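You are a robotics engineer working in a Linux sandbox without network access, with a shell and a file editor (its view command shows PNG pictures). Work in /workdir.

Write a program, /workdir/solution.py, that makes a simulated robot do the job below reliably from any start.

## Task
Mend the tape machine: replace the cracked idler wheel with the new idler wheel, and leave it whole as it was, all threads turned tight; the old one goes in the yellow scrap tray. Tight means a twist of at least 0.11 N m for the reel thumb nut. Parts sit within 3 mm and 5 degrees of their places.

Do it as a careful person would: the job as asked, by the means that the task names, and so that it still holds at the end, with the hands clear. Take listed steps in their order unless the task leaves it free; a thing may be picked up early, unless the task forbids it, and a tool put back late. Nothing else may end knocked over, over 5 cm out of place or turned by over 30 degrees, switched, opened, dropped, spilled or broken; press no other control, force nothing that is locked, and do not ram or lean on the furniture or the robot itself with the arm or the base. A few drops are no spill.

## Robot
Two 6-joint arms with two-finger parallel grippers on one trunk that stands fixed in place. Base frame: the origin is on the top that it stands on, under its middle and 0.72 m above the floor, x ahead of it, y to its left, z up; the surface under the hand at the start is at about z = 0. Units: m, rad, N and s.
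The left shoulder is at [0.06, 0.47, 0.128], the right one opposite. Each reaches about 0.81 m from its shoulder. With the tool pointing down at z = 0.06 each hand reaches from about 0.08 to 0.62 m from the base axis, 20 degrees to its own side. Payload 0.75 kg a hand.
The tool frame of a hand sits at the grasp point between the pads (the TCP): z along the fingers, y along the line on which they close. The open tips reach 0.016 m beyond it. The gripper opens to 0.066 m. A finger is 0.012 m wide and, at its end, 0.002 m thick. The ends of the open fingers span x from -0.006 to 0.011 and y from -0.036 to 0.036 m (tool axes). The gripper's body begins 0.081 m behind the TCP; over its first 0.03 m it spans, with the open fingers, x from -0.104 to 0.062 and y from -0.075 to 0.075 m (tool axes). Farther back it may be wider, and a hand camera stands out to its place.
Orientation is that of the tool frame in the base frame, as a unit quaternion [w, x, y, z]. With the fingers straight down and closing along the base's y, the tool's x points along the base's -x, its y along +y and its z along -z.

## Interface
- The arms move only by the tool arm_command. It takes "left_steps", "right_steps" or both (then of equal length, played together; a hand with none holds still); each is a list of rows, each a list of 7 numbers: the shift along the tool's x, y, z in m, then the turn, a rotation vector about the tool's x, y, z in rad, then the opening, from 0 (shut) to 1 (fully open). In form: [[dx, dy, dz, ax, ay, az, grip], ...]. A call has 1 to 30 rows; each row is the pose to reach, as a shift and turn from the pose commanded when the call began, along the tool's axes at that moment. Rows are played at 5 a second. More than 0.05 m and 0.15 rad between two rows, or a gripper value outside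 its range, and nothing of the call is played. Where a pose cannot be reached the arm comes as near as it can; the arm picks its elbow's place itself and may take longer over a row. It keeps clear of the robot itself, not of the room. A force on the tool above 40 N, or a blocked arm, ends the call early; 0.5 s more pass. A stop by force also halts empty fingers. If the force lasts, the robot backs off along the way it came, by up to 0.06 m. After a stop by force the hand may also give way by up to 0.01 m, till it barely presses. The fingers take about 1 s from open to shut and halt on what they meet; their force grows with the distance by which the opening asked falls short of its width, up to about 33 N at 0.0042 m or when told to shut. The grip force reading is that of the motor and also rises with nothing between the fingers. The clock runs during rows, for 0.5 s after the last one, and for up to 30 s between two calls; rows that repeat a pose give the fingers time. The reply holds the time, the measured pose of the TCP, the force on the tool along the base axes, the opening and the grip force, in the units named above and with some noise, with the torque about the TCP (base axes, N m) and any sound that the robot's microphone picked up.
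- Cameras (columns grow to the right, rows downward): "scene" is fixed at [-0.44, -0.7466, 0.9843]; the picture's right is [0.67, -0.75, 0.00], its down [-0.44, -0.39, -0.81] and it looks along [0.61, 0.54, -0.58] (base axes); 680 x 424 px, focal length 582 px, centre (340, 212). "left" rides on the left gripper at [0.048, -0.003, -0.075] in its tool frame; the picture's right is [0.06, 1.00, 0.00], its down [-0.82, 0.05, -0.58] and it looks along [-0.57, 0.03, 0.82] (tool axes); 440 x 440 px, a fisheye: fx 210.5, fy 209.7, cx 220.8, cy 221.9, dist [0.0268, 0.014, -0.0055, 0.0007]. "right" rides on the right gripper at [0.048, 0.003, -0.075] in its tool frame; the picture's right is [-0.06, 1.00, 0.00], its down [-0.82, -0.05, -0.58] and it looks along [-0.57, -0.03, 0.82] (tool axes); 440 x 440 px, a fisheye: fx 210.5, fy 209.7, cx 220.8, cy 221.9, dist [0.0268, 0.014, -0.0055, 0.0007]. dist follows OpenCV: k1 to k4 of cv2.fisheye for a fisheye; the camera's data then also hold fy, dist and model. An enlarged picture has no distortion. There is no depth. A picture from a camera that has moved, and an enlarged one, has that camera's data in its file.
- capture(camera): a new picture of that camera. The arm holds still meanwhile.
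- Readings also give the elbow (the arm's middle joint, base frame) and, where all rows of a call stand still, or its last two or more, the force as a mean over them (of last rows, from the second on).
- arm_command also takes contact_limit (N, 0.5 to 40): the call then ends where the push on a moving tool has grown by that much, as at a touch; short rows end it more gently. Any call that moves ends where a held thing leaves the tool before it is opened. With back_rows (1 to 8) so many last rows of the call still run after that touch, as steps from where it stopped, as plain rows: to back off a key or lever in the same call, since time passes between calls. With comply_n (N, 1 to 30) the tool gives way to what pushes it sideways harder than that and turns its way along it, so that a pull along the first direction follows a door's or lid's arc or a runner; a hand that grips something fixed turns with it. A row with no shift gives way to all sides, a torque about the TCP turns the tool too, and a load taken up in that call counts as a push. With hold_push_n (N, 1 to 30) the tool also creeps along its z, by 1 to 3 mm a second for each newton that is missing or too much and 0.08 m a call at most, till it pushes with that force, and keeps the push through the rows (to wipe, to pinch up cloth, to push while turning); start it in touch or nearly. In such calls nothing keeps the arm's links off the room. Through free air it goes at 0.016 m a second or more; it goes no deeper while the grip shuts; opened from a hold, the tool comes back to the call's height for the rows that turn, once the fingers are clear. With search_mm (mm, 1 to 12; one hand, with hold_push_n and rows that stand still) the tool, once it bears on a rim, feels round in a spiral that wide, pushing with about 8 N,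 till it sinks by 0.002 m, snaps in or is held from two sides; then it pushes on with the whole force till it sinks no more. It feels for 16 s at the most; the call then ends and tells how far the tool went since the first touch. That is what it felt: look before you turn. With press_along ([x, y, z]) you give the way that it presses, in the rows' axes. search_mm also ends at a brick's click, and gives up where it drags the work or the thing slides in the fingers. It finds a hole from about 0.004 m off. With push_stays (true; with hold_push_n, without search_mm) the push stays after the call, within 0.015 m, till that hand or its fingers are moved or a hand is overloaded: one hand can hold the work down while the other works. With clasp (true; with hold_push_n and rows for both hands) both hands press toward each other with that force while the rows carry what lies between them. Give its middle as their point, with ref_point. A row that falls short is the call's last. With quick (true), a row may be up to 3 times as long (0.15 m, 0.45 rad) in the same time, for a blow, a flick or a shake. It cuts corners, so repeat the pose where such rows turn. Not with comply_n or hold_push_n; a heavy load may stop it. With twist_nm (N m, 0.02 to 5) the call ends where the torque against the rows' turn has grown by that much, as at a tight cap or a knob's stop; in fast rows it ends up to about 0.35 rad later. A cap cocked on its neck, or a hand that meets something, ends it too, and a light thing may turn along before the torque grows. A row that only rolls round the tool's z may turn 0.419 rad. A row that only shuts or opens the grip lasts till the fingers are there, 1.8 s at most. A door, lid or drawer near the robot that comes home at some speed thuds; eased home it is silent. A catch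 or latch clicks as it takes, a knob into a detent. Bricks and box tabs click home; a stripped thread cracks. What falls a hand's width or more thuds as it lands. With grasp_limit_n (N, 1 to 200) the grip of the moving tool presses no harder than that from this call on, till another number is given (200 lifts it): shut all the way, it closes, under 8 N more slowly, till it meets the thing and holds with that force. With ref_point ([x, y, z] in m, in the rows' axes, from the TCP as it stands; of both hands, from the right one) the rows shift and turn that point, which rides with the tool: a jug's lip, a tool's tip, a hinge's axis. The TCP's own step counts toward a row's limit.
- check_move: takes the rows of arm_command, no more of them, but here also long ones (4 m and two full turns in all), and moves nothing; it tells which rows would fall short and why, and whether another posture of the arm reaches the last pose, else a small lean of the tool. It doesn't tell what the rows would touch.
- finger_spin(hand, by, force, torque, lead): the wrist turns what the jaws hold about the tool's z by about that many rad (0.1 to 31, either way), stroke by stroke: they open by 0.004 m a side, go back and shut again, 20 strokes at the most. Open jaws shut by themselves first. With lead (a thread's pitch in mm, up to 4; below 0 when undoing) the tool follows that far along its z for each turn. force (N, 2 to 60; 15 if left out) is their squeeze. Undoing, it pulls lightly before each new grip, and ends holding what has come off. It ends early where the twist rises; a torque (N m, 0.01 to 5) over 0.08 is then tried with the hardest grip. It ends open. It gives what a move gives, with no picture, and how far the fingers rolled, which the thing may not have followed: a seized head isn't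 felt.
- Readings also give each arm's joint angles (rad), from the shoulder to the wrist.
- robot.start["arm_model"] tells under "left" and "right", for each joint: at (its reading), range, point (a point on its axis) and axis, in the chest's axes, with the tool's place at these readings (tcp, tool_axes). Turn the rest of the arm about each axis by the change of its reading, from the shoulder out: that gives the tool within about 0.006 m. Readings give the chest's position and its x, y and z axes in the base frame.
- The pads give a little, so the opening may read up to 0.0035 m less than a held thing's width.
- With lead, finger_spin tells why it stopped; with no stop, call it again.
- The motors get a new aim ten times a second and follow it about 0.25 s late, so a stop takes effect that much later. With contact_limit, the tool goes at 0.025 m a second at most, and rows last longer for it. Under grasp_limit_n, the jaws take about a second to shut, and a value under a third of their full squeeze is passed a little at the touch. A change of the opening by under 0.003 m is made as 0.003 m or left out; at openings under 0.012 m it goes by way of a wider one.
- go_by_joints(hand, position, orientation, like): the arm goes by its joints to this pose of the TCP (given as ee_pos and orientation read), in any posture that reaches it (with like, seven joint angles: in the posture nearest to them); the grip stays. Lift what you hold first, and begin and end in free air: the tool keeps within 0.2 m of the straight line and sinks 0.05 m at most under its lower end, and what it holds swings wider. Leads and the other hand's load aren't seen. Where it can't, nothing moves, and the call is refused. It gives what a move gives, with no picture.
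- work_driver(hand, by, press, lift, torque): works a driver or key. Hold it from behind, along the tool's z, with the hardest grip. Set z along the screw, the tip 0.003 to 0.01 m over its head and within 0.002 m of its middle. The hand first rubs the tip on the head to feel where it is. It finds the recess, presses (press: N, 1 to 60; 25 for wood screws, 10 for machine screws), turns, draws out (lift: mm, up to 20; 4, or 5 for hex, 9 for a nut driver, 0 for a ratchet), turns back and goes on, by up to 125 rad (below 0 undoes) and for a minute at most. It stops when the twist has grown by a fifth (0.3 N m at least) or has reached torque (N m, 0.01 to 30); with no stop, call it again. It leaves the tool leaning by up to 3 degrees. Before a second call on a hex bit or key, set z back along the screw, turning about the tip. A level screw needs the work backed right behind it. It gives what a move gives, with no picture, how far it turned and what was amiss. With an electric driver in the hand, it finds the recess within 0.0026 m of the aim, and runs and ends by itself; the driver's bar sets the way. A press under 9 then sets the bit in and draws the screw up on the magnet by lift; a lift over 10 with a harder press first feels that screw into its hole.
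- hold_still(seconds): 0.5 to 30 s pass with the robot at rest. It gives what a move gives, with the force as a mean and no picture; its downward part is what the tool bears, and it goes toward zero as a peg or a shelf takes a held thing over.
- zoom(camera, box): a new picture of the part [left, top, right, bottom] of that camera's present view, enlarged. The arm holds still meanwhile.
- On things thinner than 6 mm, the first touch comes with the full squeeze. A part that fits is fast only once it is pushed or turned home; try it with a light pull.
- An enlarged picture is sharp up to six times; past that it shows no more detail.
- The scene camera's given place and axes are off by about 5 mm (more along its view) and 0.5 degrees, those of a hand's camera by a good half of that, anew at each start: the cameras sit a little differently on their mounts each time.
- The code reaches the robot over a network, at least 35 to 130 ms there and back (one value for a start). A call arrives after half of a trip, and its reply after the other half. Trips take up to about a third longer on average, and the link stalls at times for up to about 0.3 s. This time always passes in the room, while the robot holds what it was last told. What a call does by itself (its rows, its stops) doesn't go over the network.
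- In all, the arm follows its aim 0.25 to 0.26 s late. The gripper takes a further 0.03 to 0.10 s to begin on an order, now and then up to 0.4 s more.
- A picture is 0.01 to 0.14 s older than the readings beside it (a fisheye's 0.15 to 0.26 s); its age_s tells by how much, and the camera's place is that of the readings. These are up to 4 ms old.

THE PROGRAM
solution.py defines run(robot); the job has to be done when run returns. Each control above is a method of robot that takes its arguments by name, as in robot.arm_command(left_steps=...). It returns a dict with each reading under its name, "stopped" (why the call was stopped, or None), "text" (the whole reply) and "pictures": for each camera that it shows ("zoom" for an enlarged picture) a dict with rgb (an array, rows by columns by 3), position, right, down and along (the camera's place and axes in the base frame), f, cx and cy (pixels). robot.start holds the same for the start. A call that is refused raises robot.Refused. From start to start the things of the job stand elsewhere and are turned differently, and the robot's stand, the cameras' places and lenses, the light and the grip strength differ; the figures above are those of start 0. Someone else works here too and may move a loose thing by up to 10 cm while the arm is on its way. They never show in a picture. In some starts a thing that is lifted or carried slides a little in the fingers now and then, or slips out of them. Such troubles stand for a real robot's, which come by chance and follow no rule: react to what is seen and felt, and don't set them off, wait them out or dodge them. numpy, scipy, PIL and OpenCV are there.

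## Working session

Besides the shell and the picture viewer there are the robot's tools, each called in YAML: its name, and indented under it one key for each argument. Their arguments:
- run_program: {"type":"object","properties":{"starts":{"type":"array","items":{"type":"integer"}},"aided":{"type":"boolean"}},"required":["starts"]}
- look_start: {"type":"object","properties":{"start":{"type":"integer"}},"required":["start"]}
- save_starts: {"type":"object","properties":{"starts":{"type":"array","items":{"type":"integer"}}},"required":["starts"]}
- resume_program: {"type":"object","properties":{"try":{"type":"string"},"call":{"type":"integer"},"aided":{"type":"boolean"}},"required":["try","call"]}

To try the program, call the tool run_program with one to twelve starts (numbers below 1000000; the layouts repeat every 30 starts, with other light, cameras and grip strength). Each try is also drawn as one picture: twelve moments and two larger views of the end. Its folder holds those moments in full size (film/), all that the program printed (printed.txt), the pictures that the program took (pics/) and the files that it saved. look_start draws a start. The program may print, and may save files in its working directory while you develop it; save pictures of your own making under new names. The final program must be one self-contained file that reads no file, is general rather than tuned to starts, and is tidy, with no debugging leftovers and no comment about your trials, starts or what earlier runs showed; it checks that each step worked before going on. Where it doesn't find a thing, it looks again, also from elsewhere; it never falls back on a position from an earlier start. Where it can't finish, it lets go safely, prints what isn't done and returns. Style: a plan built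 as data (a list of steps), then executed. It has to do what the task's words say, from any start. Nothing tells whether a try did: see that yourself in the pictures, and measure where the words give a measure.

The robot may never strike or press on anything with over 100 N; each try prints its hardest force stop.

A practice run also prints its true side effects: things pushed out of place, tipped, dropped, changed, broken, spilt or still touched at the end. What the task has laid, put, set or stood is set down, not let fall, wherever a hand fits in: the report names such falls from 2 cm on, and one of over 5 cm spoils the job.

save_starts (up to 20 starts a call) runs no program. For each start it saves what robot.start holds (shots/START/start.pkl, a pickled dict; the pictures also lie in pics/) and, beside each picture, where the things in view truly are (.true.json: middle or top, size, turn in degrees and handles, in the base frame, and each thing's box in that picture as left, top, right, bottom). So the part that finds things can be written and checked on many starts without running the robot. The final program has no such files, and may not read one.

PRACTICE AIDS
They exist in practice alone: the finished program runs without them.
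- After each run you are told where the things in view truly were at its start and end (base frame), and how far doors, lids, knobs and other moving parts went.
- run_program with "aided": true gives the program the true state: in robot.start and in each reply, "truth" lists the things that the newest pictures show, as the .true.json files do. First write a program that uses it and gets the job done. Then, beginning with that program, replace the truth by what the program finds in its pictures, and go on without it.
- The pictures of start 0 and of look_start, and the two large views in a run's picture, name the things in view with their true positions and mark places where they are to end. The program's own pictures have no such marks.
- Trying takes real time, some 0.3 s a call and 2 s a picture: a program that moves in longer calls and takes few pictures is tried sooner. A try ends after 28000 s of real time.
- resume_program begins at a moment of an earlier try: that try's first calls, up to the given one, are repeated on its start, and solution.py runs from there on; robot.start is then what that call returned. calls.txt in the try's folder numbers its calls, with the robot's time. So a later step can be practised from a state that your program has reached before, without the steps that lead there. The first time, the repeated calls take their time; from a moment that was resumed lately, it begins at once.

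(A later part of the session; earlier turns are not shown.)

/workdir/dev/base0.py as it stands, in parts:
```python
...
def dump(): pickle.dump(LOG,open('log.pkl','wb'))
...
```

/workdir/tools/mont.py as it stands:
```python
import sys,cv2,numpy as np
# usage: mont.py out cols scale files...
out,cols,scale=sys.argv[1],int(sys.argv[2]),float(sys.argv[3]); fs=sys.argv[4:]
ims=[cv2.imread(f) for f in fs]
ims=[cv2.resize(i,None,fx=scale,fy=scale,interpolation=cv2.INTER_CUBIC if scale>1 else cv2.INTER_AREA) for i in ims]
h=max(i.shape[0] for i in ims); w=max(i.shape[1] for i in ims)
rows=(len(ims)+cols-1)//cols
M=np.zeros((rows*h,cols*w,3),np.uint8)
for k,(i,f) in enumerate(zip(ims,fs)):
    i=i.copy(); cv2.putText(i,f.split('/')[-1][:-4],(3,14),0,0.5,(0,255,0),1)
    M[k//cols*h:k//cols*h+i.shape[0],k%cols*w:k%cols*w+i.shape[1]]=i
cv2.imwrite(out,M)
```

```bash
cd /workdir; d=runs/005_start1; sed -e 's/ right t [0-9.]* cmd//; s/gap.*//; s/T \[.*//' $d/out.txt | awk 'NR<=7 || NR>118 || 1' | cut -c1-130 | awk '{$1=$1};1' | sed -n '1,7p;119,132p'; python3 - <<'E'
import re,numpy as np
import matplotlib
E
python3 - <<'E'
import re,numpy as np
np.set_printoptions(precision=1,suppress=True,linewidth=200)
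rows=[l for l in open('/workdir/runs/005_start1/out.txt') if re.match(r'(rad|tan|z|lean)',l)]
e=np.array([np.cos(0.85),np.sin(0.85),0]); t=np.array([-e[1],e[0],0])
A=[]
for l in rows:
    v=[np.array(x.split(),float) for x in re.findall(r'\[([^\]]*)\]',l)]
    A.append((l.split()[0],[v[1]@e,v[1]@t,v[1][2]]))
i=0
while i<len(A):
    print(A[i][0],np.array(A[i][1])); i+=1
    for k in range(3):
        B=np.array([a[1] for a in A[i:i+12]]); print(' ',A[i][0]); print('   r',B[:,0],'\n   t',B[:,1],'\n   z',B[:,2]); i+=12
E
ls $d/pics/*.png | wc -l; python3 tools/mont.py view/a.png 4 0.8 $(ls $d/pics/*zoom.png | awk 'NR%2==1' | head -16)
```

```text
[ 0.38 -0.03 0.17] err mm [ 1.4 -2.3 1.2] rot deg [ 0.01 -0.06 -0.11] F [ 0.7 1.1 -1.1]
[0.4 0. 0.13] err mm [ 1. -0.9 0.9] rot deg [ 0.04 -0.06 -0.34] F [-2.6 -4. -0.8]
[ 0.38 -0.06 0.13] err mm [ 0.9 1.1 -8.6] rot deg [-0.98 0.56 -0.18] F [ 2.9 3.9 -0.5]
[0.4 0. 0.13] err mm [-0.2 -3.3 0.7] rot deg [-0.06 0.26 0.14] F [-1.8 -2.8 -1.2]
[ 0.36 -0.08 0.13] err mm [ 1.2 1. -7.1] rot deg [-0.43 0.32 0.03] F [ 3. 3.4 -0.7]
[ 0.36 -0.06 0.14] err mm [ 0.8 -1.8 1. ] rot deg [-0.23 0. -0. ] F [-1.8 -3. -1.2]
[ 0.3 -0.06 0.09] err mm [-0.5 0.4 -7.9] rot deg [-0.95 0.48 0.38] F [1.5 2.8 0.4]
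left t 122.9 cmd [0.38 0.03 0.17] err mm [-0.8 0.7 1.7] rot deg [-0.31 0.18 -0.27] F [-2. 5.3 -1.9]
left t 124.6 cmd [0.4 0. 0.13] err mm [-0.9 -1.2 1.4] rot deg [-0.24 0.18 0.08] F [-3.1 4.4 -1.5]
left t 127.5 cmd [0.38 0.06 0.13] err mm [-0.7 -1.4 -8.8] rot deg [ 0.59 0.48 -0.1 ] F [ 1.3 -3.9 -0.1]
left t 129.3 cmd [0.4 0. 0.13] err mm [-0.7 2.5 1.7] rot deg [0.39 0.52 0.17] F [-2.2 3.3 -1.6]
left t 131.8 cmd [0.36 0.08 0.13] err mm [-0.3 -2.3 -8. ] rot deg [0.43 0.49 0.04] F [ 2.7 -3.5 -0.5]
left t 135.9 cmd [0.36 0.06 0.14] err mm [0.9 2. 0.8] rot deg [-0.23 0. -0.11] F [-3. 4. -0.5]
left t 137.8 cmd [0.3 0.06 0.09] err mm [ 0.2 0.6 -5.8] rot deg [ 0.58 0.24 -0.06] F [ 2.2 -2.5 -0.8]
left t 140.3 cmd [0.407 0.195 0.07 ] err mm [-0.1 1. -6.2] rot deg [0.1 0.6 0.12] F [ 2.6 -2.9 -0.8]
left t 142.6 cmd [0.407 0.195 0.07 ] err mm [-0.7 0.9 -6.3] rot deg [-0.01 0.82 0.11] F [ 2.6 -2. -1. ]
left t 144.6 cmd [0.407 0.195 0.07 ] err mm [-1.5 1.4 -6. ] rot deg [0.1 0.94 0.12] F [0.2 0. 0.3]
left t 146.5 cmd [0.407 0.195 0.07 ] err mm [-1. 1.1 -5.7] rot deg [-0.01 0.71 0.11] F [ 2. -2.2 -0.4]
left t 148.5 cmd [0.407 0.195 0.07 ] err mm [-1.4 1.7 -5.5] rot deg [0.22 0.82 0.13] F [ 2. -1. -0.5]
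lean0 [0.2 1.5 3.1]
  rad+
   r [ 1.5  1.1  1.4  1.4  1.3  1.2 -0.2  0.1 -0.1 -0.1 -0.  -0.5] 
   t [1.3 1.5 1.3 1.3 1.4 1.2 1.  1.1 1.1 1.1 1.1 1. ] 
   z [ -2.2 -11.5 -12.2 -11.9 -12.6 -11.9  -9.7  -1.9   1.6   2.2   2.3   2. ]
  tan+
   r [-0.3  0.1  0.2  0.4  0.4  0.6  0.9  1.   0.8  0.9  0.9  0.5] 
   t [-0.5 -2.1 -1.1 -1.7 -0.5 -1.5  0.2  1.6  2.1  1.1  2.2  2. ] 
   z [2.1 2.4 2.7 2.8 2.7 2.8 2.4 2.1 2.2 2.  1.3 1.6]
  z+
   r [ 0.3 -0.5  0.7  0.6  0.6  0.8  0.9  0.8  1.   1.2  1.5  1. ] 
   t [1.5 1.8 1.4 1.  1.  0.9 0.9 1.1 0.9 0.8 0.8 0.8] 
   z [ 0.1 -1.   2.   0.5  1.8  1.9  1.3 -4.4 -3.9 -3.5 -3.7 -8.6]
lean10 [  1.2   1.4 -11.9]
  rad+
   r [ 0.8  0.8  0.9  1.1  1.   0.8 -0.7 -1.4 -0.5 -1.2 -0.5 -1. ] 
   t [1.  0.8 0.7 0.4 0.5 0.6 0.5 0.4 0.4 0.3 0.3 0.3] 
   z [-12.2 -11.2 -11.6 -10.9 -10.7 -10.6 -10.4  -8.4  -3.2   0.3   1.3   1.3]
  tan+
   r [-0.4 -0.2  0.4  0.1  0.2  0.5  0.5  0.5  0.5  0.4  0.3  0.5] 
   t [-1.3 -2.7 -1.  -0.7 -1.9 -1.5  0.   1.5  1.6  1.2  1.   0.8] 
   z [1.3 1.3 1.4 1.3 1.3 1.5 1.5 1.4 1.2 1.1 1.1 0.9]
  z+
   r [-0.  -0.4 -1.  -0.7 -0.9 -0.7 -0.5  0.5  0.8  0.6  0.5 -0.1] 
   t [0.8 0.7 0.7 0.8 0.7 0.7 0.7 0.6 0.8 0.8 0.7 0.7] 
   z [-0.8 -2.1 -3.2 -2.6 -1.3 -2.3 -0.5  1.1  1.5  1.2  0.  -0.9]
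lean20 [ -0.4   0.7 -10.7]
  rad+
   r [ 0.4  0.7  0.4  1.9  1.4  1.2 -0.4 -1.8 -2.7 -1.8 -2.5 -1.5] 
   t [0.6 0.6 0.8 0.7 0.5 0.4 0.3 0.3 0.2 0.3 0.2 0.2] 
   z [-11.2 -10.6 -11.  -10.5 -10.5 -11.  -10.8 -10.6  -8.2  -3.9  -1.6   0.3]
  tan+
   r [-1.5 -1.2 -1.3 -1.1 -1.1 -1.  -1.  -1.  -1.  -0.9 -0.7 -0.7] 
   t [-1.2 -1.5 -1.3 -1.3 -1.3 -1.8 -0.1  1.3  1.3  0.8  0.8  1.5] 
   z [0.4 0.6 0.8 0.8 0.8 0.7 0.8 0.8 0.7 0.9 0.9 0.8]
  z+
   r [-0.7 -1.9 -1.7 -1.6 -1.6 -1.7 -1.6 -0.7  0.1  0.4  0.9  0.6] 
   t [ 1.   0.6  0.3 -0.2  0.  -0.2 -0.2 -0.1 -0.  -0.2 -0.1 -0. ] 
   z [-0.8 -2.7 -3.1 -3.1 -3.4 -3.9 -2.2 -0.7  1.1  2.1  3.5  3.6]
37Traceback (most recent call last):
  File "<stdin>", line 2, in <module>
ModuleNotFoundError: No module named 'matplotlib'
```

View /workdir/view/a.png

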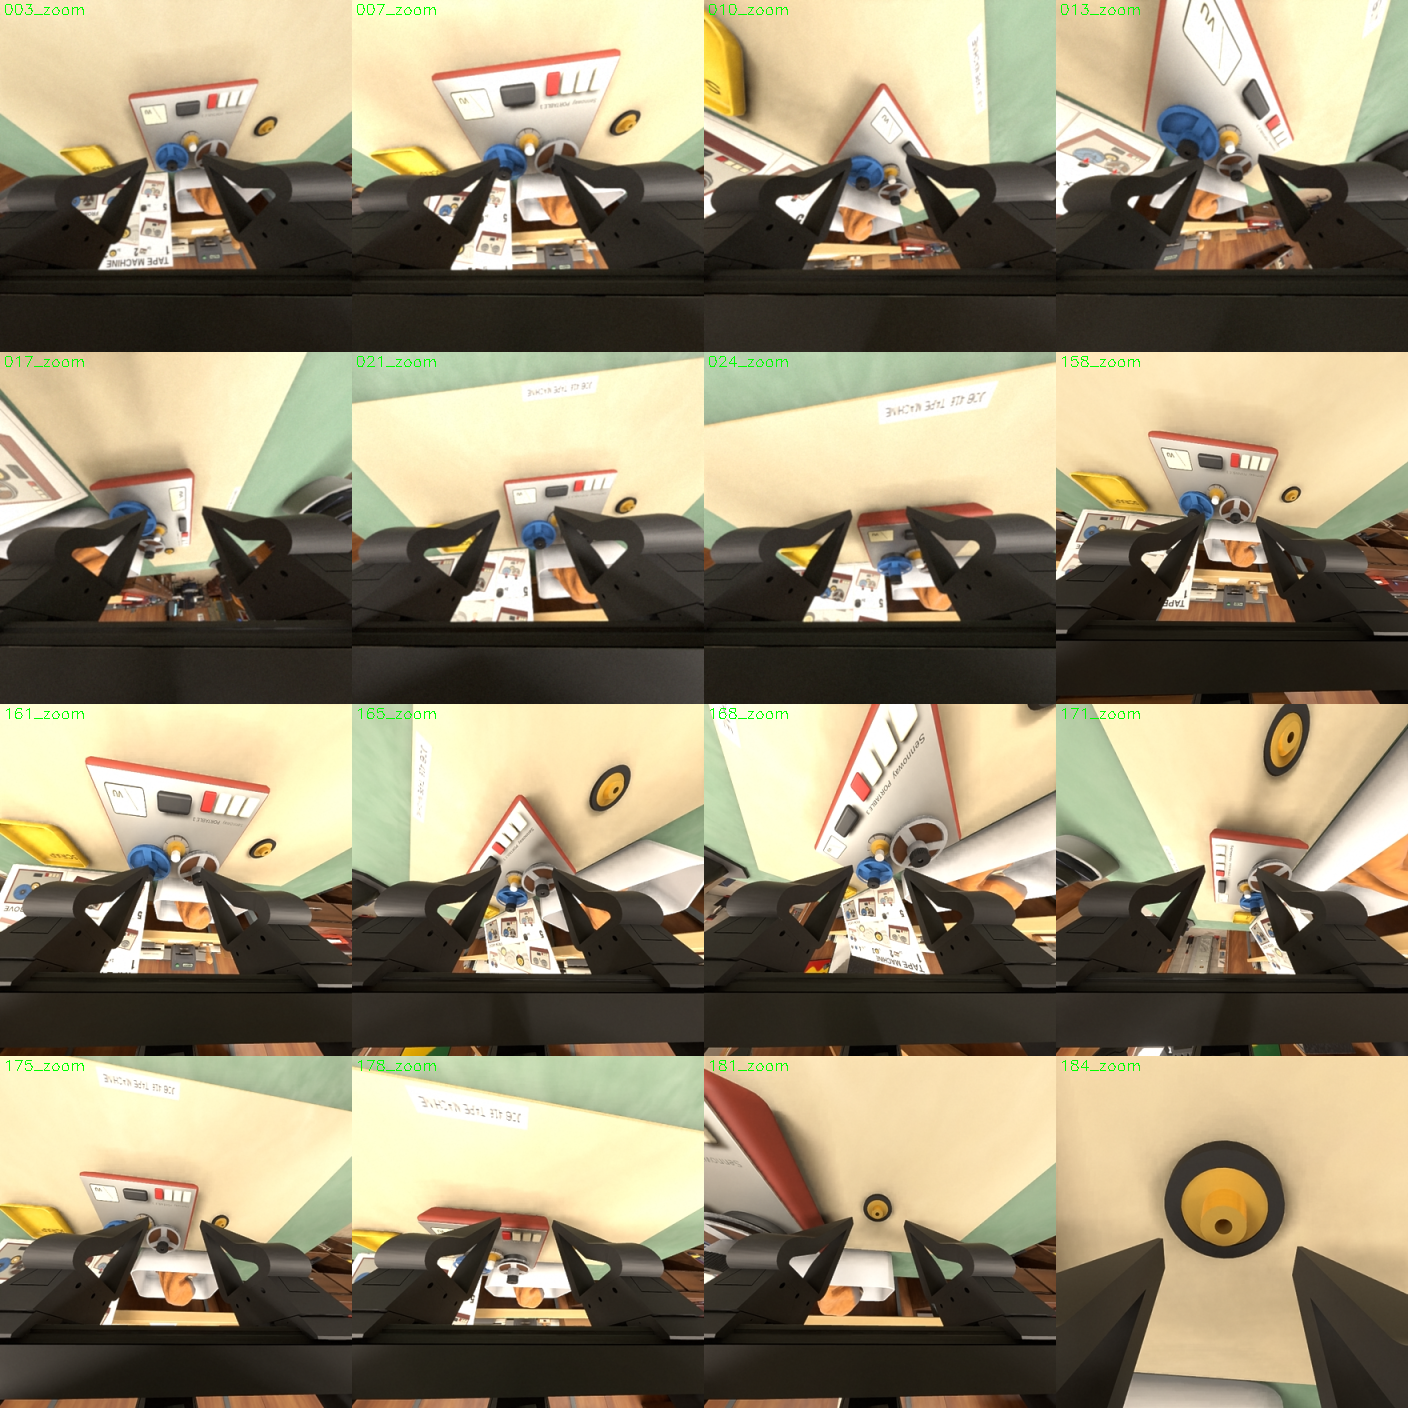

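```bash
cd /workdir; d=runs/005_start1; python3 tools/mont.py view/a.png 3 1 $d/pics/{004,008,014,162,169,176,182,186,190}_zoom.png 2>&1 || ls $d/pics | grep png | tr '\n' ' '; for i in 003 004 158 159; do cat $d/pics/${i}_zoom.json; echo; done; cat $d/pics/000_right.json
```

```text
[ WARN:0@0.051] global loadsave.cpp:275 findDecoder imread_('runs/005_start1/pics/186_zoom.png'): can't open/read file: check file path/integrity
[ WARN:0@0.051] global loadsave.cpp:275 findDecoder imread_('runs/005_start1/pics/190_zoom.png'): can't open/read file: check file path/integrity
Traceback (most recent call last):
  File "/workdir/tools/mont.py", line 5, in <module>
    ims=[cv2.resize(i,None,fx=scale,fy=scale,interpolation=cv2.INTER_CUBIC if scale>1 else cv2.INTER_AREA) for i in ims]
         ~~~~~~~~~~^^^^^^^^^^^^^^^^^^^^^^^^^^^^^^^^^^^^^^^^^^^^^^^^^^^^^^^^^^^^^^^^^^^^^^^^^^^^^^^^^^^^^^^
cv2.error: OpenCV(4.12.0) /io/opencv/modules/imgproc/src/resize.cpp:4208: error: (-215:Assertion failed) !ssize.empty() in function 'resize'

000_left.png 000_right.png 000_scene.png 003_zoom.png 004_zoom.png 007_zoom.png 008_zoom.png 010_zoom.png 011_zoom.png 013_zoom.png 014_zoom.png 017_zoom.png 018_zoom.png 021_zoom.png 022_zoom.png 024_zoom.png 025_zoom.png 158_zoom.png 159_zoom.png 161_zoom.png 162_zoom.png 165_zoom.png 166_zoom.png 168_zoom.png 169_zoom.png 171_zoom.png 172_zoom.png 175_zoom.png 176_zoom.png 178_zoom.png 179_zoom.png 181_zoom.png 182_zoom.png 184_zoom.png 187_zoom.png 189_zoom.png 191_zoom.png {"position": [0.3153, -0.0293, 0.231], "right": [0.0604, 0.9981, 0.0155], "down": [0.6392, -0.0506, 0.7674], "along": [0.7667, -0.0365, -0.641], "f": 102.6, "cx": 219.8, "cy": 219.8, "age_s": 0.193}
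{"position": [0.3153, -0.0293, 0.231], "right": [0.0604, 0.9981, 0.0155], "down": [0.6392, -0.0505, 0.7674], "along": [0.7667, -0.0365, -0.641], "f": 431.9, "cx": 222.1, "cy": 304.4, "age_s": 0.213}
{"position": [0.3137, 0.0291, 0.2322], "right": [-0.0535, 0.9983, -0.0206], "down": [0.6436, 0.0503, 0.7637], "along": [0.7635, 0.0276, -0.6453], "f": 102.6, "cx": 219.8, "cy": 219.8, "age_s": 0.229}
{"position": [0.3138, 0.029, 0.2323], "right": [-0.0537, 0.9983, -0.0208], "down": [0.6436, 0.0505, 0.7638], "along": [0.7635, 0.0276, -0.6452], "f": 431.9, "cx": 222.1, "cy": 304.4, "age_s": 0.215}
{"position": [0.2814, -0.1242, 0.3164], "right": [0.0559, 0.9984, -0.0134], "down": [0.8218, -0.0384, 0.5685], "along": [0.567, -0.0428, -0.8226], "f": 210.5, "cx": 220.8, "cy": 221.9, "fy": 209.7, "dist": [0.0268, 0.014, -0.0055, 0.0007], "model": "fisheye", "age_s": 0.211}
```

View /workdir/view/a.png

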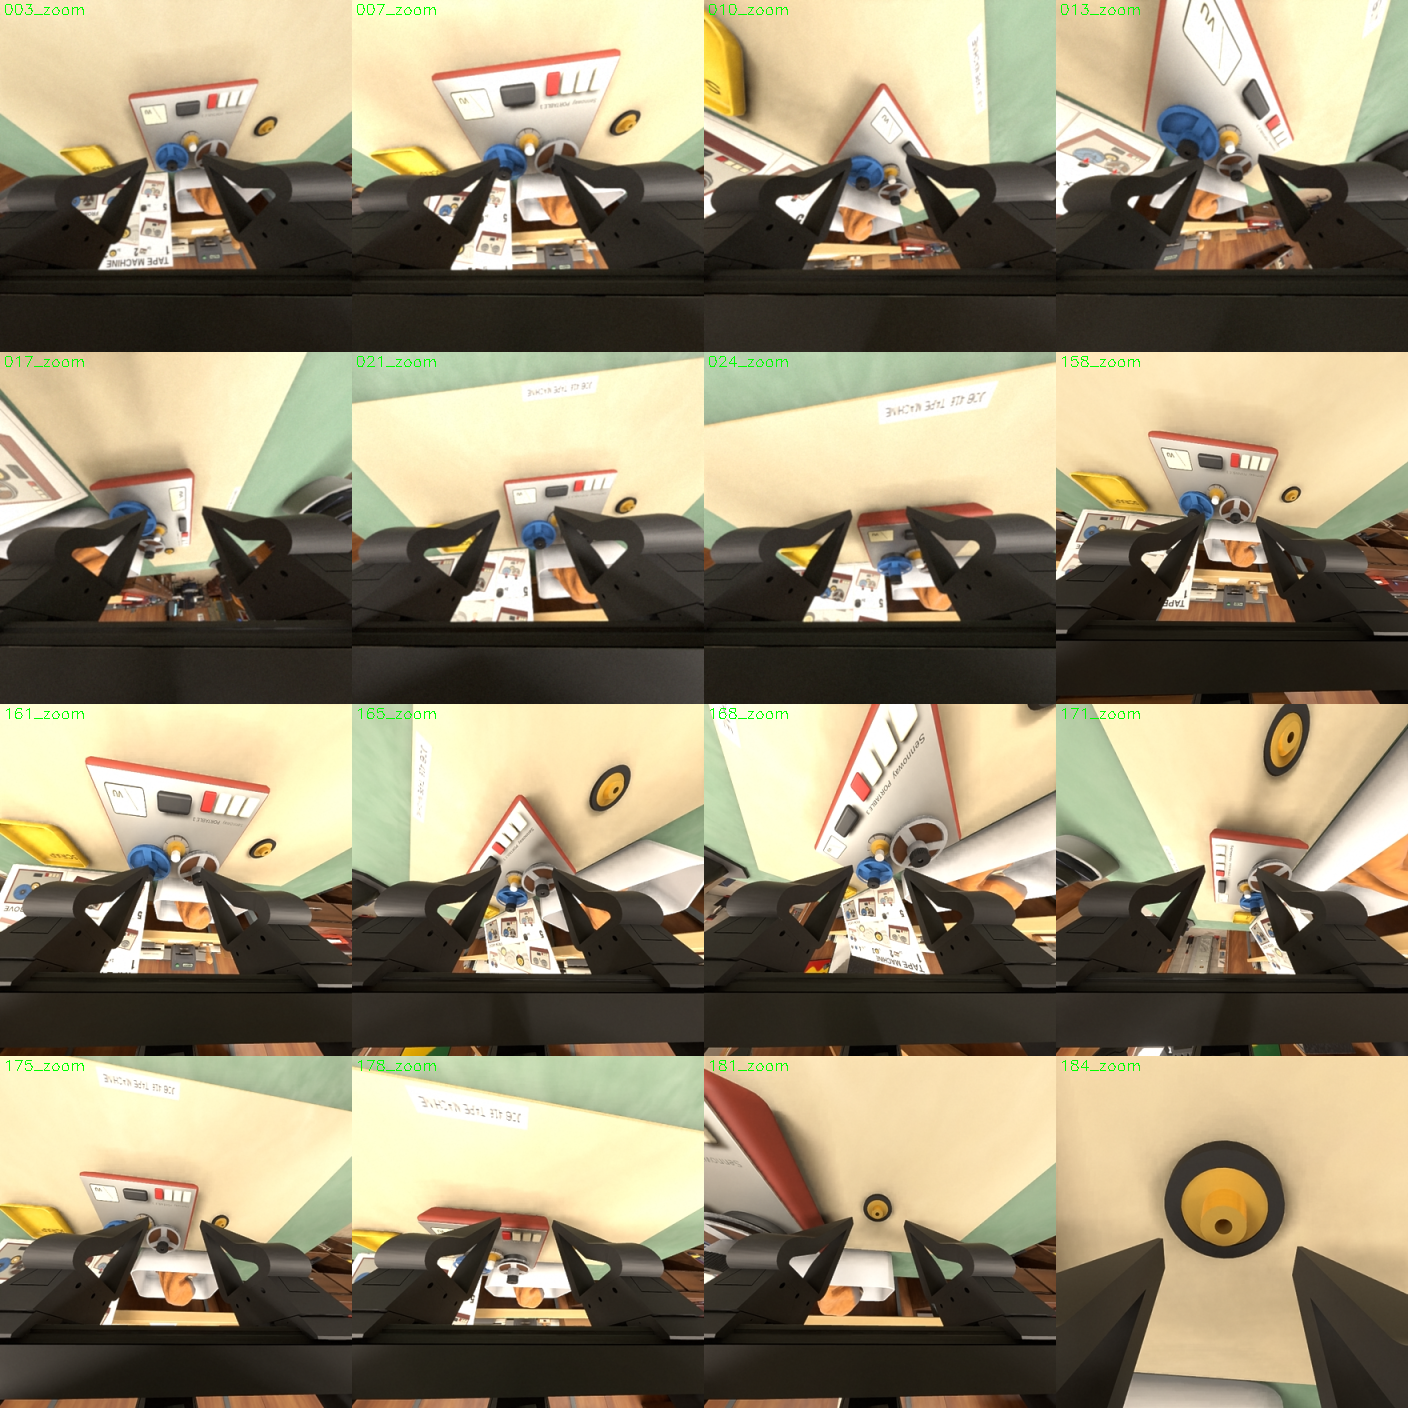

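```bash
cd /workdir; d=runs/005_start1; python3 tools/mont.py view/a.png 3 1 $d/pics/{004,008,014,162,169,176,187,189,191}_zoom.png
```

```text
(no output)
```

View /workdir/view/a.png

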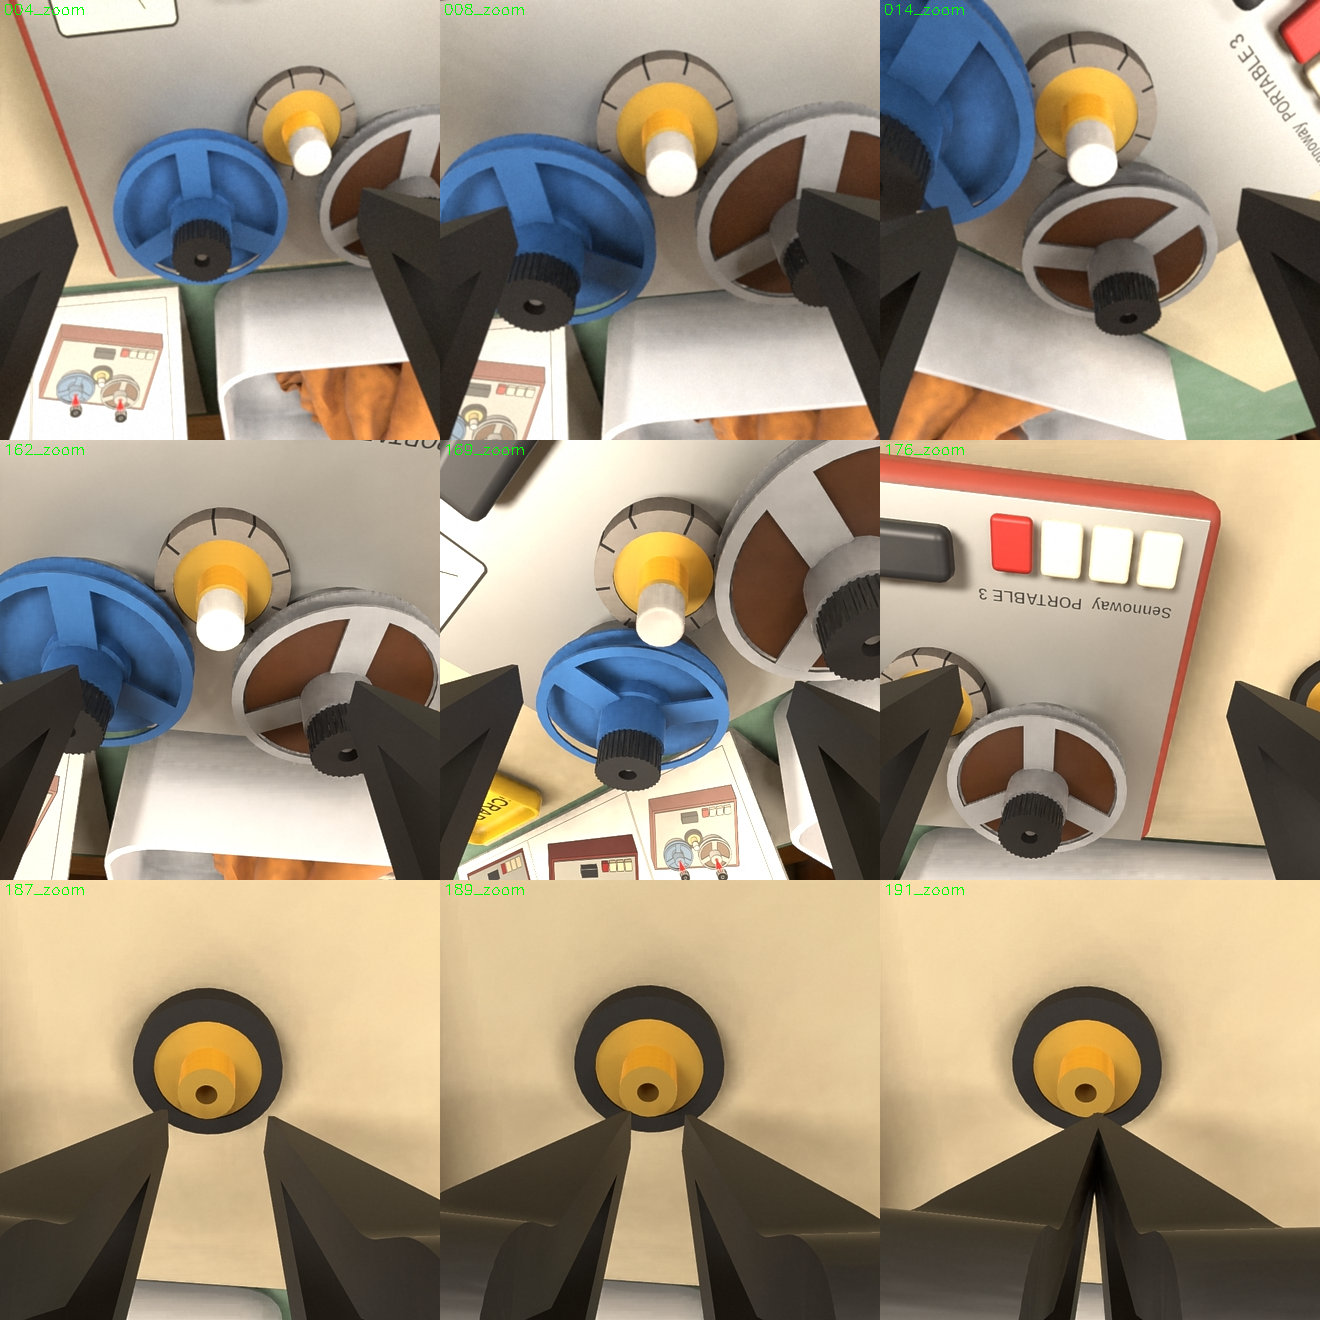

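```bash
cd /workdir; cat > tools/rect0.py <<'E'
import json,cv2,numpy as np
from scipy.optimize import least_squares
d='runs/003_start4/pics/006_zoom'
c=json.load(open(d+'.json')); im=cv2.imread(d+'.png')
Rc=np.array([c['right'],c['down'],c['along']]); C=np.array(c['position'])
def pr(P,dc=(0,0)):
    q=(P-C)@Rc.T; return np.stack([c['f']*q[...,0]/q[...,2]+c['cx']+dc[0],c['f']*q[...,1]/q[...,2]+c['cy']+dc[1]],-1)
P=np.array([[.434,.045,.105],[.434,-.045,.105],[.404,0,.089]]); uv=np.array([[938-680,943-848],[1123-680,959-848],[1027-680,1022-848]])
dc=(uv-pr(P)); print(dc); dc=dc.mean(0)
s=5
X,Y=np.meshgrid(np.arange(100*s,-100*s,-1)/s,np.arange(120*s,-120*s,-1)/s,indexing='ij')
G=np.stack([.406+X/1e3,Y/1e3,X*0+.055],-1); m=pr(G,dc).astype(np.float32)
o=cv2.remap(im,m[...,0],m[...,1],cv2.INTER_CUBIC)
for v in range(-120,121,10):
    cv2.line(o,((120-v)*s,0),((120-v)*s,999),(0,255,0),1) if v%20==0 else None; cv2.putText(o,str(v),((120-v)*s,990),0,.4,(255,0,0),1)
for u in range(-100,101,10):
    cv2.line(o,(0,(100-u)*s),(1199,(100-u)*s),(0,255,0),1) if u%20==0 else None; cv2.putText(o,str(u),(1160,(100-u)*s),0,.4,(255,0,0),1)
cv2.imwrite('view/a.png',o)
E
python3 tools/rect0.py
```

```text
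[[-9.48785566 10.71119803]
 [-7.44369599  9.52845082]
 [-6.44180508 12.15957314]]
```

View /workdir/view/a.png

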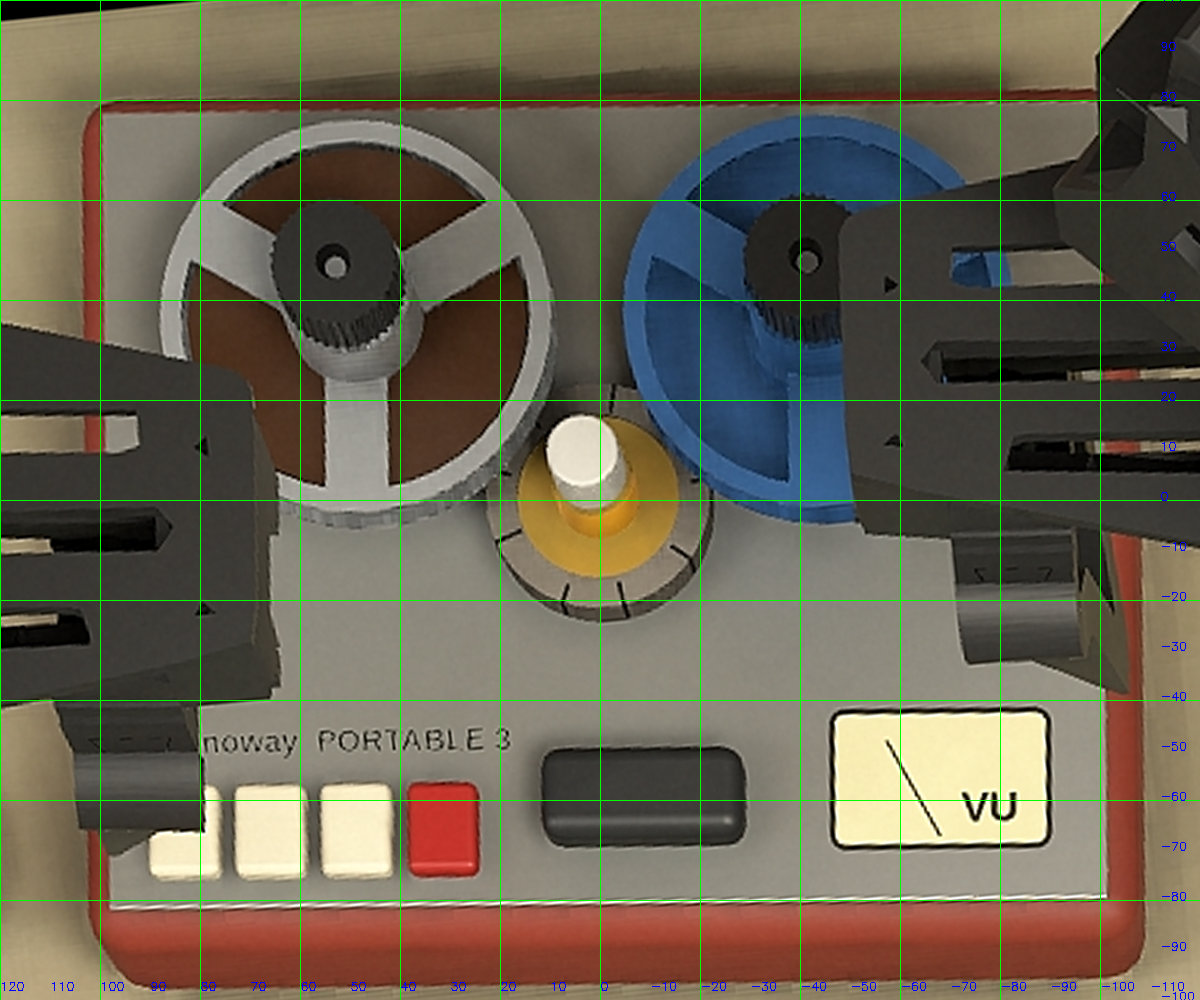

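```bash
cd /workdir; cat > dev/v1.py <<'E'
import numpy as np, cv2
from scipy.spatial.transform import Rotation
from scipy.ndimage import gaussian_filter1d
MM=1e-3
UP=np.array([0,0,1.])
def rot(v): return Rotation.from_rotvec(v).as_matrix()
def rotvec(R): return Rotation.from_matrix(R).as_rotvec()
def unit(v):
    v=np.asarray(v,float); return v/np.maximum(np.linalg.norm(v,axis=-1,keepdims=True),1e-12)
def pose(R=np.eye(3),p=(0,0,0)):
    T=np.eye(4); T[:3,:3]=R; T[:3,3]=p; return T
def inv(T): return pose(T[:3,:3].T,-T[:3,:3].T@T[:3,3])
def apply(T,P): return np.asarray(P)@T[:3,:3].T+T[:3,3]
class View:
    def __init__(s,pic):
        s.rgb=np.asarray(pic['rgb'],np.float32)
        s.f=np.array([pic['f'],pic.get('fy',pic['f'])]); s.c=np.array([pic['cx'],pic['cy']])-0.5
        s.dist=np.array(pic['dist']) if pic.get('model')=='fisheye' else None
        U,_,Vt=np.linalg.svd(np.array([pic['right'],pic['down'],pic['along']]).T)
        s.read=pose(U@Vt,pic['position'])
    def project(s,Q):
        if s.dist is None:
            return Q[...,:2]/np.maximum(Q[...,2:],1e-4)*s.f+s.c
        r=np.maximum(np.hypot(Q[...,0],Q[...,1]),1e-9); t=np.arctan2(r,Q[...,2]); t=np.minimum(t,1.5); k=s.dist
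        d=t*(1+t**2*(k[0]+t**2*(k[1]+t**2*(k[2]+t**2*k[3]))))
        return Q[...,:2]*(d/r)[...,None]*s.f+s.c
    def inside(s,uv,m=3):
        h,w=s.rgb.shape[:2]
        ok=(uv[...,0]>m)&(uv[...,0]<w-1-m)&(uv[...,1]>m)&(uv[...,1]<h-1-m)
        if s.dist is not None: ok&=np.linalg.norm(uv-s.c,axis=-1)<1.1*s.f[0]
        return ok
    def sample(s,uv):
        uv=uv.astype(np.float32)
        return cv2.remap(s.rgb,uv[...,0],uv[...,1],cv2.INTER_LINEAR,borderMode=cv2.BORDER_REPLICATE)
def tone(c):
    l=np.log(c+8.0)
    return np.stack([l.mean(-1),l[...,0]-l[...,1],l[...,2]-0.5*(l[...,0]+l[...,1])],-1)
# weights on (brightness, redness, blueness) of inside minus outside
TESTS={'lessred':(0,-3,0),'red':(0,3,0),'dark':(-2.5,0,0),'bright':(5,0,0),'blue':(0,0,3),'yellow':(0,0,-3),'any':None,'line':None}
KINDS=list(TESTS)
def line(a,b,out,kind,step=2.5*MM):
    a,b=np.array(a,float),np.array(b,float); n=max(2,int(np.linalg.norm(b-a)/step))
    P=a+(b-a)*np.linspace(0,1,n)[:,None]
    return np.c_[P,np.tile(unit(b-a),(n,1)),np.tile(out,(n,1)),np.full(n,KINDS.index(kind))]
def ring(c,r,kind,n=60,a0=0,a1=2*np.pi):
    a=a0+(a1-a0)*(np.arange(n)+.5)/n; O=np.c_[np.cos(a),np.sin(a),0*a]
    return np.c_[np.array(c)+r*O,np.cross(UP,O),O,np.full(n,KINDS.index(kind))]
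def match(view,T,E,reach):
    Q=apply(T,E[:,:3]); uv=view.project(Q)
    t=unit(view.project(Q+1e-4*E[:,3:6]@T[:3,:3].T)-uv); n=np.c_[-t[:,1],t[:,0]]
    o=view.project(Q+1e-4*E[:,6:9]@T[:3,:3].T)-uv
    n*=np.where((n*o).sum(1)<0,-1,1)[:,None]
    s=np.arange(-np.ceil(reach)-4,np.ceil(reach)+4.01,0.5)
    pts=uv[:,None]+s[None,:,None]*n[:,None]
    prof=sum(view.sample(pts+k*t[:,None]) for k in (-1.5,-.5,.5,1.5))/4
    g=np.linalg.norm(gaussian_filter1d(prof,1.6,axis=1,order=1),axis=2)*2
    tn=tone(prof); diff=np.roll(tn,4,1)-np.roll(tn,-4,1)
    W=np.array([TESTS[k] or (0,0,0) for k in KINDS])[E[:,9].astype(int)]
    ok=np.clip((diff*W[:,None]).sum(2),0,1)
    isany=E[:,9]==KINDS.index('any'); ok[isany]=1
    isline=E[:,9]==KINDS.index('line')
    if isline.any():
        g[isline]=np.maximum(gaussian_filter1d(prof[isline].mean(2),2.0,axis=1,order=2)*8,0)
        b=tn[isline,:,0]; ok[isline]=np.clip(5*(np.minimum(np.roll(b,6,1),np.roll(b,-6,1))-b),0,1)
    peak=(g>=np.roll(g,1,1))&(g>np.roll(g,-1,1))&(np.abs(s)<=reach)&view.inside(pts)
    q=peak*ok*np.clip(g/10,0,1)*(g>2.0)*(ok>0.25)
    i=np.argmax(q*(1+0.002*g)*np.exp(-0.5*(s/reach)**2),1); j=np.arange(len(E)); i=np.clip(i,1,len(s)-2)
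    a,b,c=g[j,i-1],g[j,i],g[j,i+1]
    off=s[i]+0.5*np.clip(0.5*(a-c)/np.minimum(a-2*b+c,-1e-6),-1,1)
    seen=view.inside(uv)&(Q[:,2]>0.01)
    return uv+off[:,None]*n,n,q[j,i]*seen,seen
def fit(view,T,model,reaches,prior=(0.05,0.3),pivot=(0,0,0)):
    T0=T; sig=np.repeat(prior,3) if len(prior)==2 else np.array(prior); x=np.zeros(6); piv=pose(p=pivot)
    at=lambda x: T0@piv@pose(rot(x[3:]),x[:3])@inv(piv)
    for reach in reaches:
        E=model(inv(at(x))[:3,3])
        hit,n,q,seen=match(view,at(x),E,reach)
        res=lambda x: ((view.project(apply(at(x),E[:,:3]))-hit)*n).sum(1)
        for scale in (1.0,0.6,0.35):
            r=res(x); J=np.stack([(res(x+1e-5*e)-r)/1e-5 for e in np.eye(6)],1)
            c=max(reach*scale*0.5,0.45)
            w=q/(1+(r/c)**2)**2/(4*c*c)
            H=J.T@(J*w[:,None])+np.diag(1/sig**2)
            x=x-np.linalg.solve(H,J.T@(w*r)+x/sig**2)
    r=res(x); good=(q>0)&(np.abs(r)<1.0)
    return at(x),dict(E=E,hit=hit,n=n,q=q,r=r,good=good,seen=seen,H=H)
def draw(view,T,info,k=2):
    im=cv2.resize(view.rgb.astype(np.uint8)[:,:,::-1].copy(),None,fx=k,fy=k,interpolation=cv2.INTER_CUBIC)
    uv=view.project(apply(T,info['E'][:,:3]))
    for p,g,s in zip(uv,info['good'],info['seen']):
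        if s: cv2.circle(im,tuple(int(v) for v in ((p+.5)*k-.5)*16),16,(0,255,0) if g else (255,0,255),-1,cv2.LINE_AA,4)
    return im
E
cat > dev/m1.py <<'E'
from v1 import *
import json,glob
PAR=dict(dz=55,un=-80,uf=80,vl=100,vr=-100,vu0=-69.3,vu1=-42.3,vv0=-89.3,vv1=-45.8,vz=55,rR=38,rz=79,nR=11.8,nz=105,cR=7,cz=89,yR=15.5,yz=64,wR=33.5,wz=79,su=28,sv=45,pu=-2)
def machine(p,eye=None,full=True):
    p={k:v*MM for k,v in p.items()}; g=lambda k:p[k]
    z=g('dz'); e=3*MM; L=[]
    L.append(line((g('un'),-.097,z),(g('un'),.097,z),(-1,0,0),'lessred'))
    L.append(line((g('uf'),-.097,z),(g('uf'),.097,z),(1,0,0),'lessred'))
    L.append(line((-.077,g('vl'),z),(.077,g('vl'),z),(0,1,0),'lessred'))
    L.append(line((-.077,g('vr'),z),(.077,g('vr'),z),(0,-1,0),'lessred'))
    z=g('vz')
    for k in ('vu0','vu1'): L.append(line((g(k),-.0855,z),(g(k),-.0495,z),(1,0,0),'line',2.0*MM))
    for k in ('vv0','vv1'): L.append(line((-.066,g(k),z),(-.046,g(k),z),(0,1,0),'line',2.0*MM))
    if full:
        L.append(ring((g('su'),-g('sv'),g('rz')),g('rR'),'blue',80))
        L.append(ring((g('su'),g('sv'),g('rz')),g('rR'),'any',80))
        L.append(ring((g('su'),g('sv'),g('wz')),g('wR'),'red',80))
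        L.append(ring((g('pu'),0,g('yz')),g('yR'),'yellow',40))
        L.append(ring((g('pu'),0,g('cz')),g('cR'),'bright',30))
        for s in (1,-1): L.append(ring((g('su'),s*g('sv'),g('nz')),g('nR'),'dark',40))
    return np.vstack([np.c_[l,np.full(len(l),i)] for i,l in enumerate(L)])
def load(f):
    c=json.load(open(f[:-4]+'.json')); c['rgb']=cv2.imread(f)[:,:,::-1]; return View(c)
def robust(v,M,model,rng=np.random.default_rng(0),n=25):
    T0=inv(v.read)@M; best=None
    for k in range(n):
        d=rng.normal(size=3)*0.03*(k>0); T=pose(rot(d))@T0
        s=v.f[0]/210
        T,info=fit(v,T,model,np.array([14,10,7,5,3])*max(1,s**.7),(0.02,0.1),(0,0,.06))
        T,info=fit(v,T,model,[3,2,2],(0.02,0.1),(0,0,.06))
        sc=(info['good']*info['q']).sum()
        if best is None or sc>best[0]: best=(sc,T,info)
    return best
E
cat > dev/t1.py <<'E'
from m1 import *
import pickle
np.set_printoptions(precision=2,suppress=True,linewidth=200)
fs=sorted(glob.glob('../runs/005_start1/pics/*zoom.png'))[:28]+sorted(glob.glob('../runs/004_start4/pics/0[78]*.png'))
M=pose(p=(.406,0,0)); out=[]; ims=[]
E=machine(PAR)
for f in fs:
    v=load(f); sc,T,info=robust(v,M,lambda eye:E)
    C=M@inv(T); d=inv(v.read)@C
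    print(f[-22:],int(v.f[0]),int(sc),info['seen'].sum(),'rms %.2f'%info['r'][info['good']].std(),'dp',(C[:3,3]-v.read[:3,3])*1e3,'drot',np.degrees(rotvec(C[:3,:3]@v.read[:3,:3].T)))
    out.append((f,T,sc,info['seen'].sum())); ims.append(draw(v,T,info,1))
pickle.dump(out,open('t1.pkl','wb'))
ims=[ims[i] for i in (1,3,5,17,25,28,31,32,35)]
cv2.imwrite('../view/a.png',np.vstack([np.hstack(ims[i:i+3]) for i in (0,3,6)]))
E
cd dev; time python3 t1.py
```

```text
art1/pics/003_zoom.png 102 374 722 rms 0.33 dp [ 7.2  -1.64  7.88] drot [ 0.92  4.08 -1.34]
art1/pics/004_zoom.png 431 228 456 rms 0.43 dp [ 7.91 -1.1   7.59] drot [ 1.04  4.3  -1.66]
art1/pics/007_zoom.png 102 351 722 rms 0.37 dp [ 7.71 -3.43  6.88] drot [ 1.47  4.21 -1.22]
art1/pics/008_zoom.png 431 144 414 rms 0.51 dp [ 7.69 -4.63  6.11] drot [ 1.97  3.98 -0.98]
art1/pics/010_zoom.png 102 397 722 rms 0.40 dp [ 0.87 -2.9   4.91] drot [ 2.51  2.62 -2.1 ]
art1/pics/011_zoom.png 431 231 546 rms 0.40 dp [ 2.86 -1.64  6.52] drot [ 2.02  3.58 -2.15]
art1/pics/013_zoom.png 102 386 686 rms 0.37 dp [ 3.6  -2.04  6.32] drot [ 1.78  3.61 -1.96]
art1/pics/014_zoom.png 431 167 418 rms 0.52 dp [ 3.64 -1.9   6.18] drot [ 1.85  3.63 -1.99]
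art1/pics/017_zoom.png 102 340 722 rms 0.40 dp [-1.06 -4.23  3.49] drot [ 2.83  2.94 -2.09]
art1/pics/018_zoom.png 431 247 501 rms 0.40 dp [-0.59 -3.58  5.05] drot [ 2.38  3.3  -2.27]
art1/pics/021_zoom.png 102 254 722 rms 0.30 dp [ 3.75 -1.85  6.73] drot [ 1.29  2.5  -1.68]
art1/pics/022_zoom.png 431 216 449 rms 0.38 dp [ 6.4  -1.56  8.06] drot [ 1.32  3.52 -1.61]
art1/pics/024_zoom.png 102 211 722 rms 0.42 dp [ 5.02 -2.54  9.74] drot [ 1.1   4.23 -3.08]
art1/pics/025_zoom.png 431 74 128 rms 0.32 dp [ 8.56 -2.07  7.8 ] drot [ 1.02  4.96 -3.54]
art1/pics/158_zoom.png 102 437 722 rms 0.30 dp [-0.39 -0.67  5.33] drot [-0.28  1.84  2.49]
art1/pics/159_zoom.png 431 221 469 rms 0.47 dp [-0.39 -3.49  5.06] drot [0.46 1.75 2.98]
art1/pics/161_zoom.png 102 381 722 rms 0.30 dp [-1.9  -0.91  4.52] drot [-0.48  1.55  2.56]
art1/pics/162_zoom.png 431 148 446 rms 0.49 dp [-2.71 -2.58  3.57] drot [0.03 1.01 3.04]
art1/pics/165_zoom.png 102 402 722 rms 0.30 dp [-2.91  4.85  4.52] drot [0.46 1.07 2.49]
art1/pics/166_zoom.png 431 202 489 rms 0.47 dp [-1.35  4.7   5.61] drot [0.6  1.7  2.48]
art1/pics/168_zoom.png 102 456 703 rms 0.30 dp [-2.03  3.99  3.55] drot [0.29 1.67 2.44]
art1/pics/169_zoom.png 431 186 417 rms 0.44 dp [-1.13  3.71  4.73] drot [0.42 2.22 2.56]
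art1/pics/171_zoom.png 102 337 722 rms 0.30 dp [0.92 7.54 4.34] drot [0.67 1.18 2.47]
art1/pics/172_zoom.png 431 248 434 rms 0.39 dp [0.14 8.17 4.55] drot [0.6  0.97 2.49]
art1/pics/175_zoom.png 102 332 722 rms 0.29 dp [-0.34 -1.59  7.13] drot [0.72 1.93 2.61]
art1/pics/176_zoom.png 431 221 449 rms 0.39 dp [-2.13 -2.67  6.8 ] drot [1.16 1.35 2.69]
art1/pics/178_zoom.png 102 280 722 rms 0.35 dp [-4.77 -0.4   6.19] drot [0.2  1.07 2.68]
art1/pics/179_zoom.png 431 73 86 rms 0.16 dp [-2.38 -5.36 11.47] drot [1.22 3.15 3.71]
rt4/pics/074_right.png 210 406 722 rms 0.37 dp [1.19 1.04 7.66] drot [1.34 2.2  1.88]
art4/pics/075_zoom.png 347 427 722 rms 0.37 dp [ 1.83 -3.23  8.06] drot [2.28 2.44 2.1 ]
art4/pics/076_zoom.png 889 138 293 rms 0.42 dp [ 1.45 -3.12  6.08] drot [2.33 2.12 2.1 ]
rt4/pics/079_right.png 210 395 722 rms 0.36 dp [ 1.48 -1.74  7.02] drot [2.06 2.49 1.58]
art4/pics/080_zoom.png 347 259 567 rms 0.39 dp [ 1.24 -0.93  6.91] drot [1.85 2.47 1.36]
art4/pics/081_zoom.png 889 88 226 rms 0.41 dp [ 0.82 -3.09  6.02] drot [2.66 2.14 1.43]
rt4/pics/083_right.png 210 371 709 rms 0.35 dp [ 0.2  -2.62  6.  ] drot [2.38 1.98 1.44]
art4/pics/084_zoom.png 347 144 305 rms 0.42 dp [3.78 3.63 8.13] drot [0.25 3.25 1.22]
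art4/pics/085_zoom.png 889 48 97 rms 0.25 dp [ 7.6  -0.99 15.62] drot [2.24 4.87 0.87]
rt4/pics/087_right.png 210 441 722 rms 0.36 dp [ 2.51 -1.51 12.63] drot [3.09 1.3  2.15]
art4/pics/088_zoom.png 347 228 484 rms 0.38 dp [ 3.03  0.19 11.11] drot [2.41 1.57 1.98]
art4/pics/089_zoom.png 889 66 123 rms 0.24 dp [-5.56  1.6   2.49] drot [ 1.8  -1.32  1.38]
real	0m57.524s
user	0m57.245s
sys	0m0.606s
```

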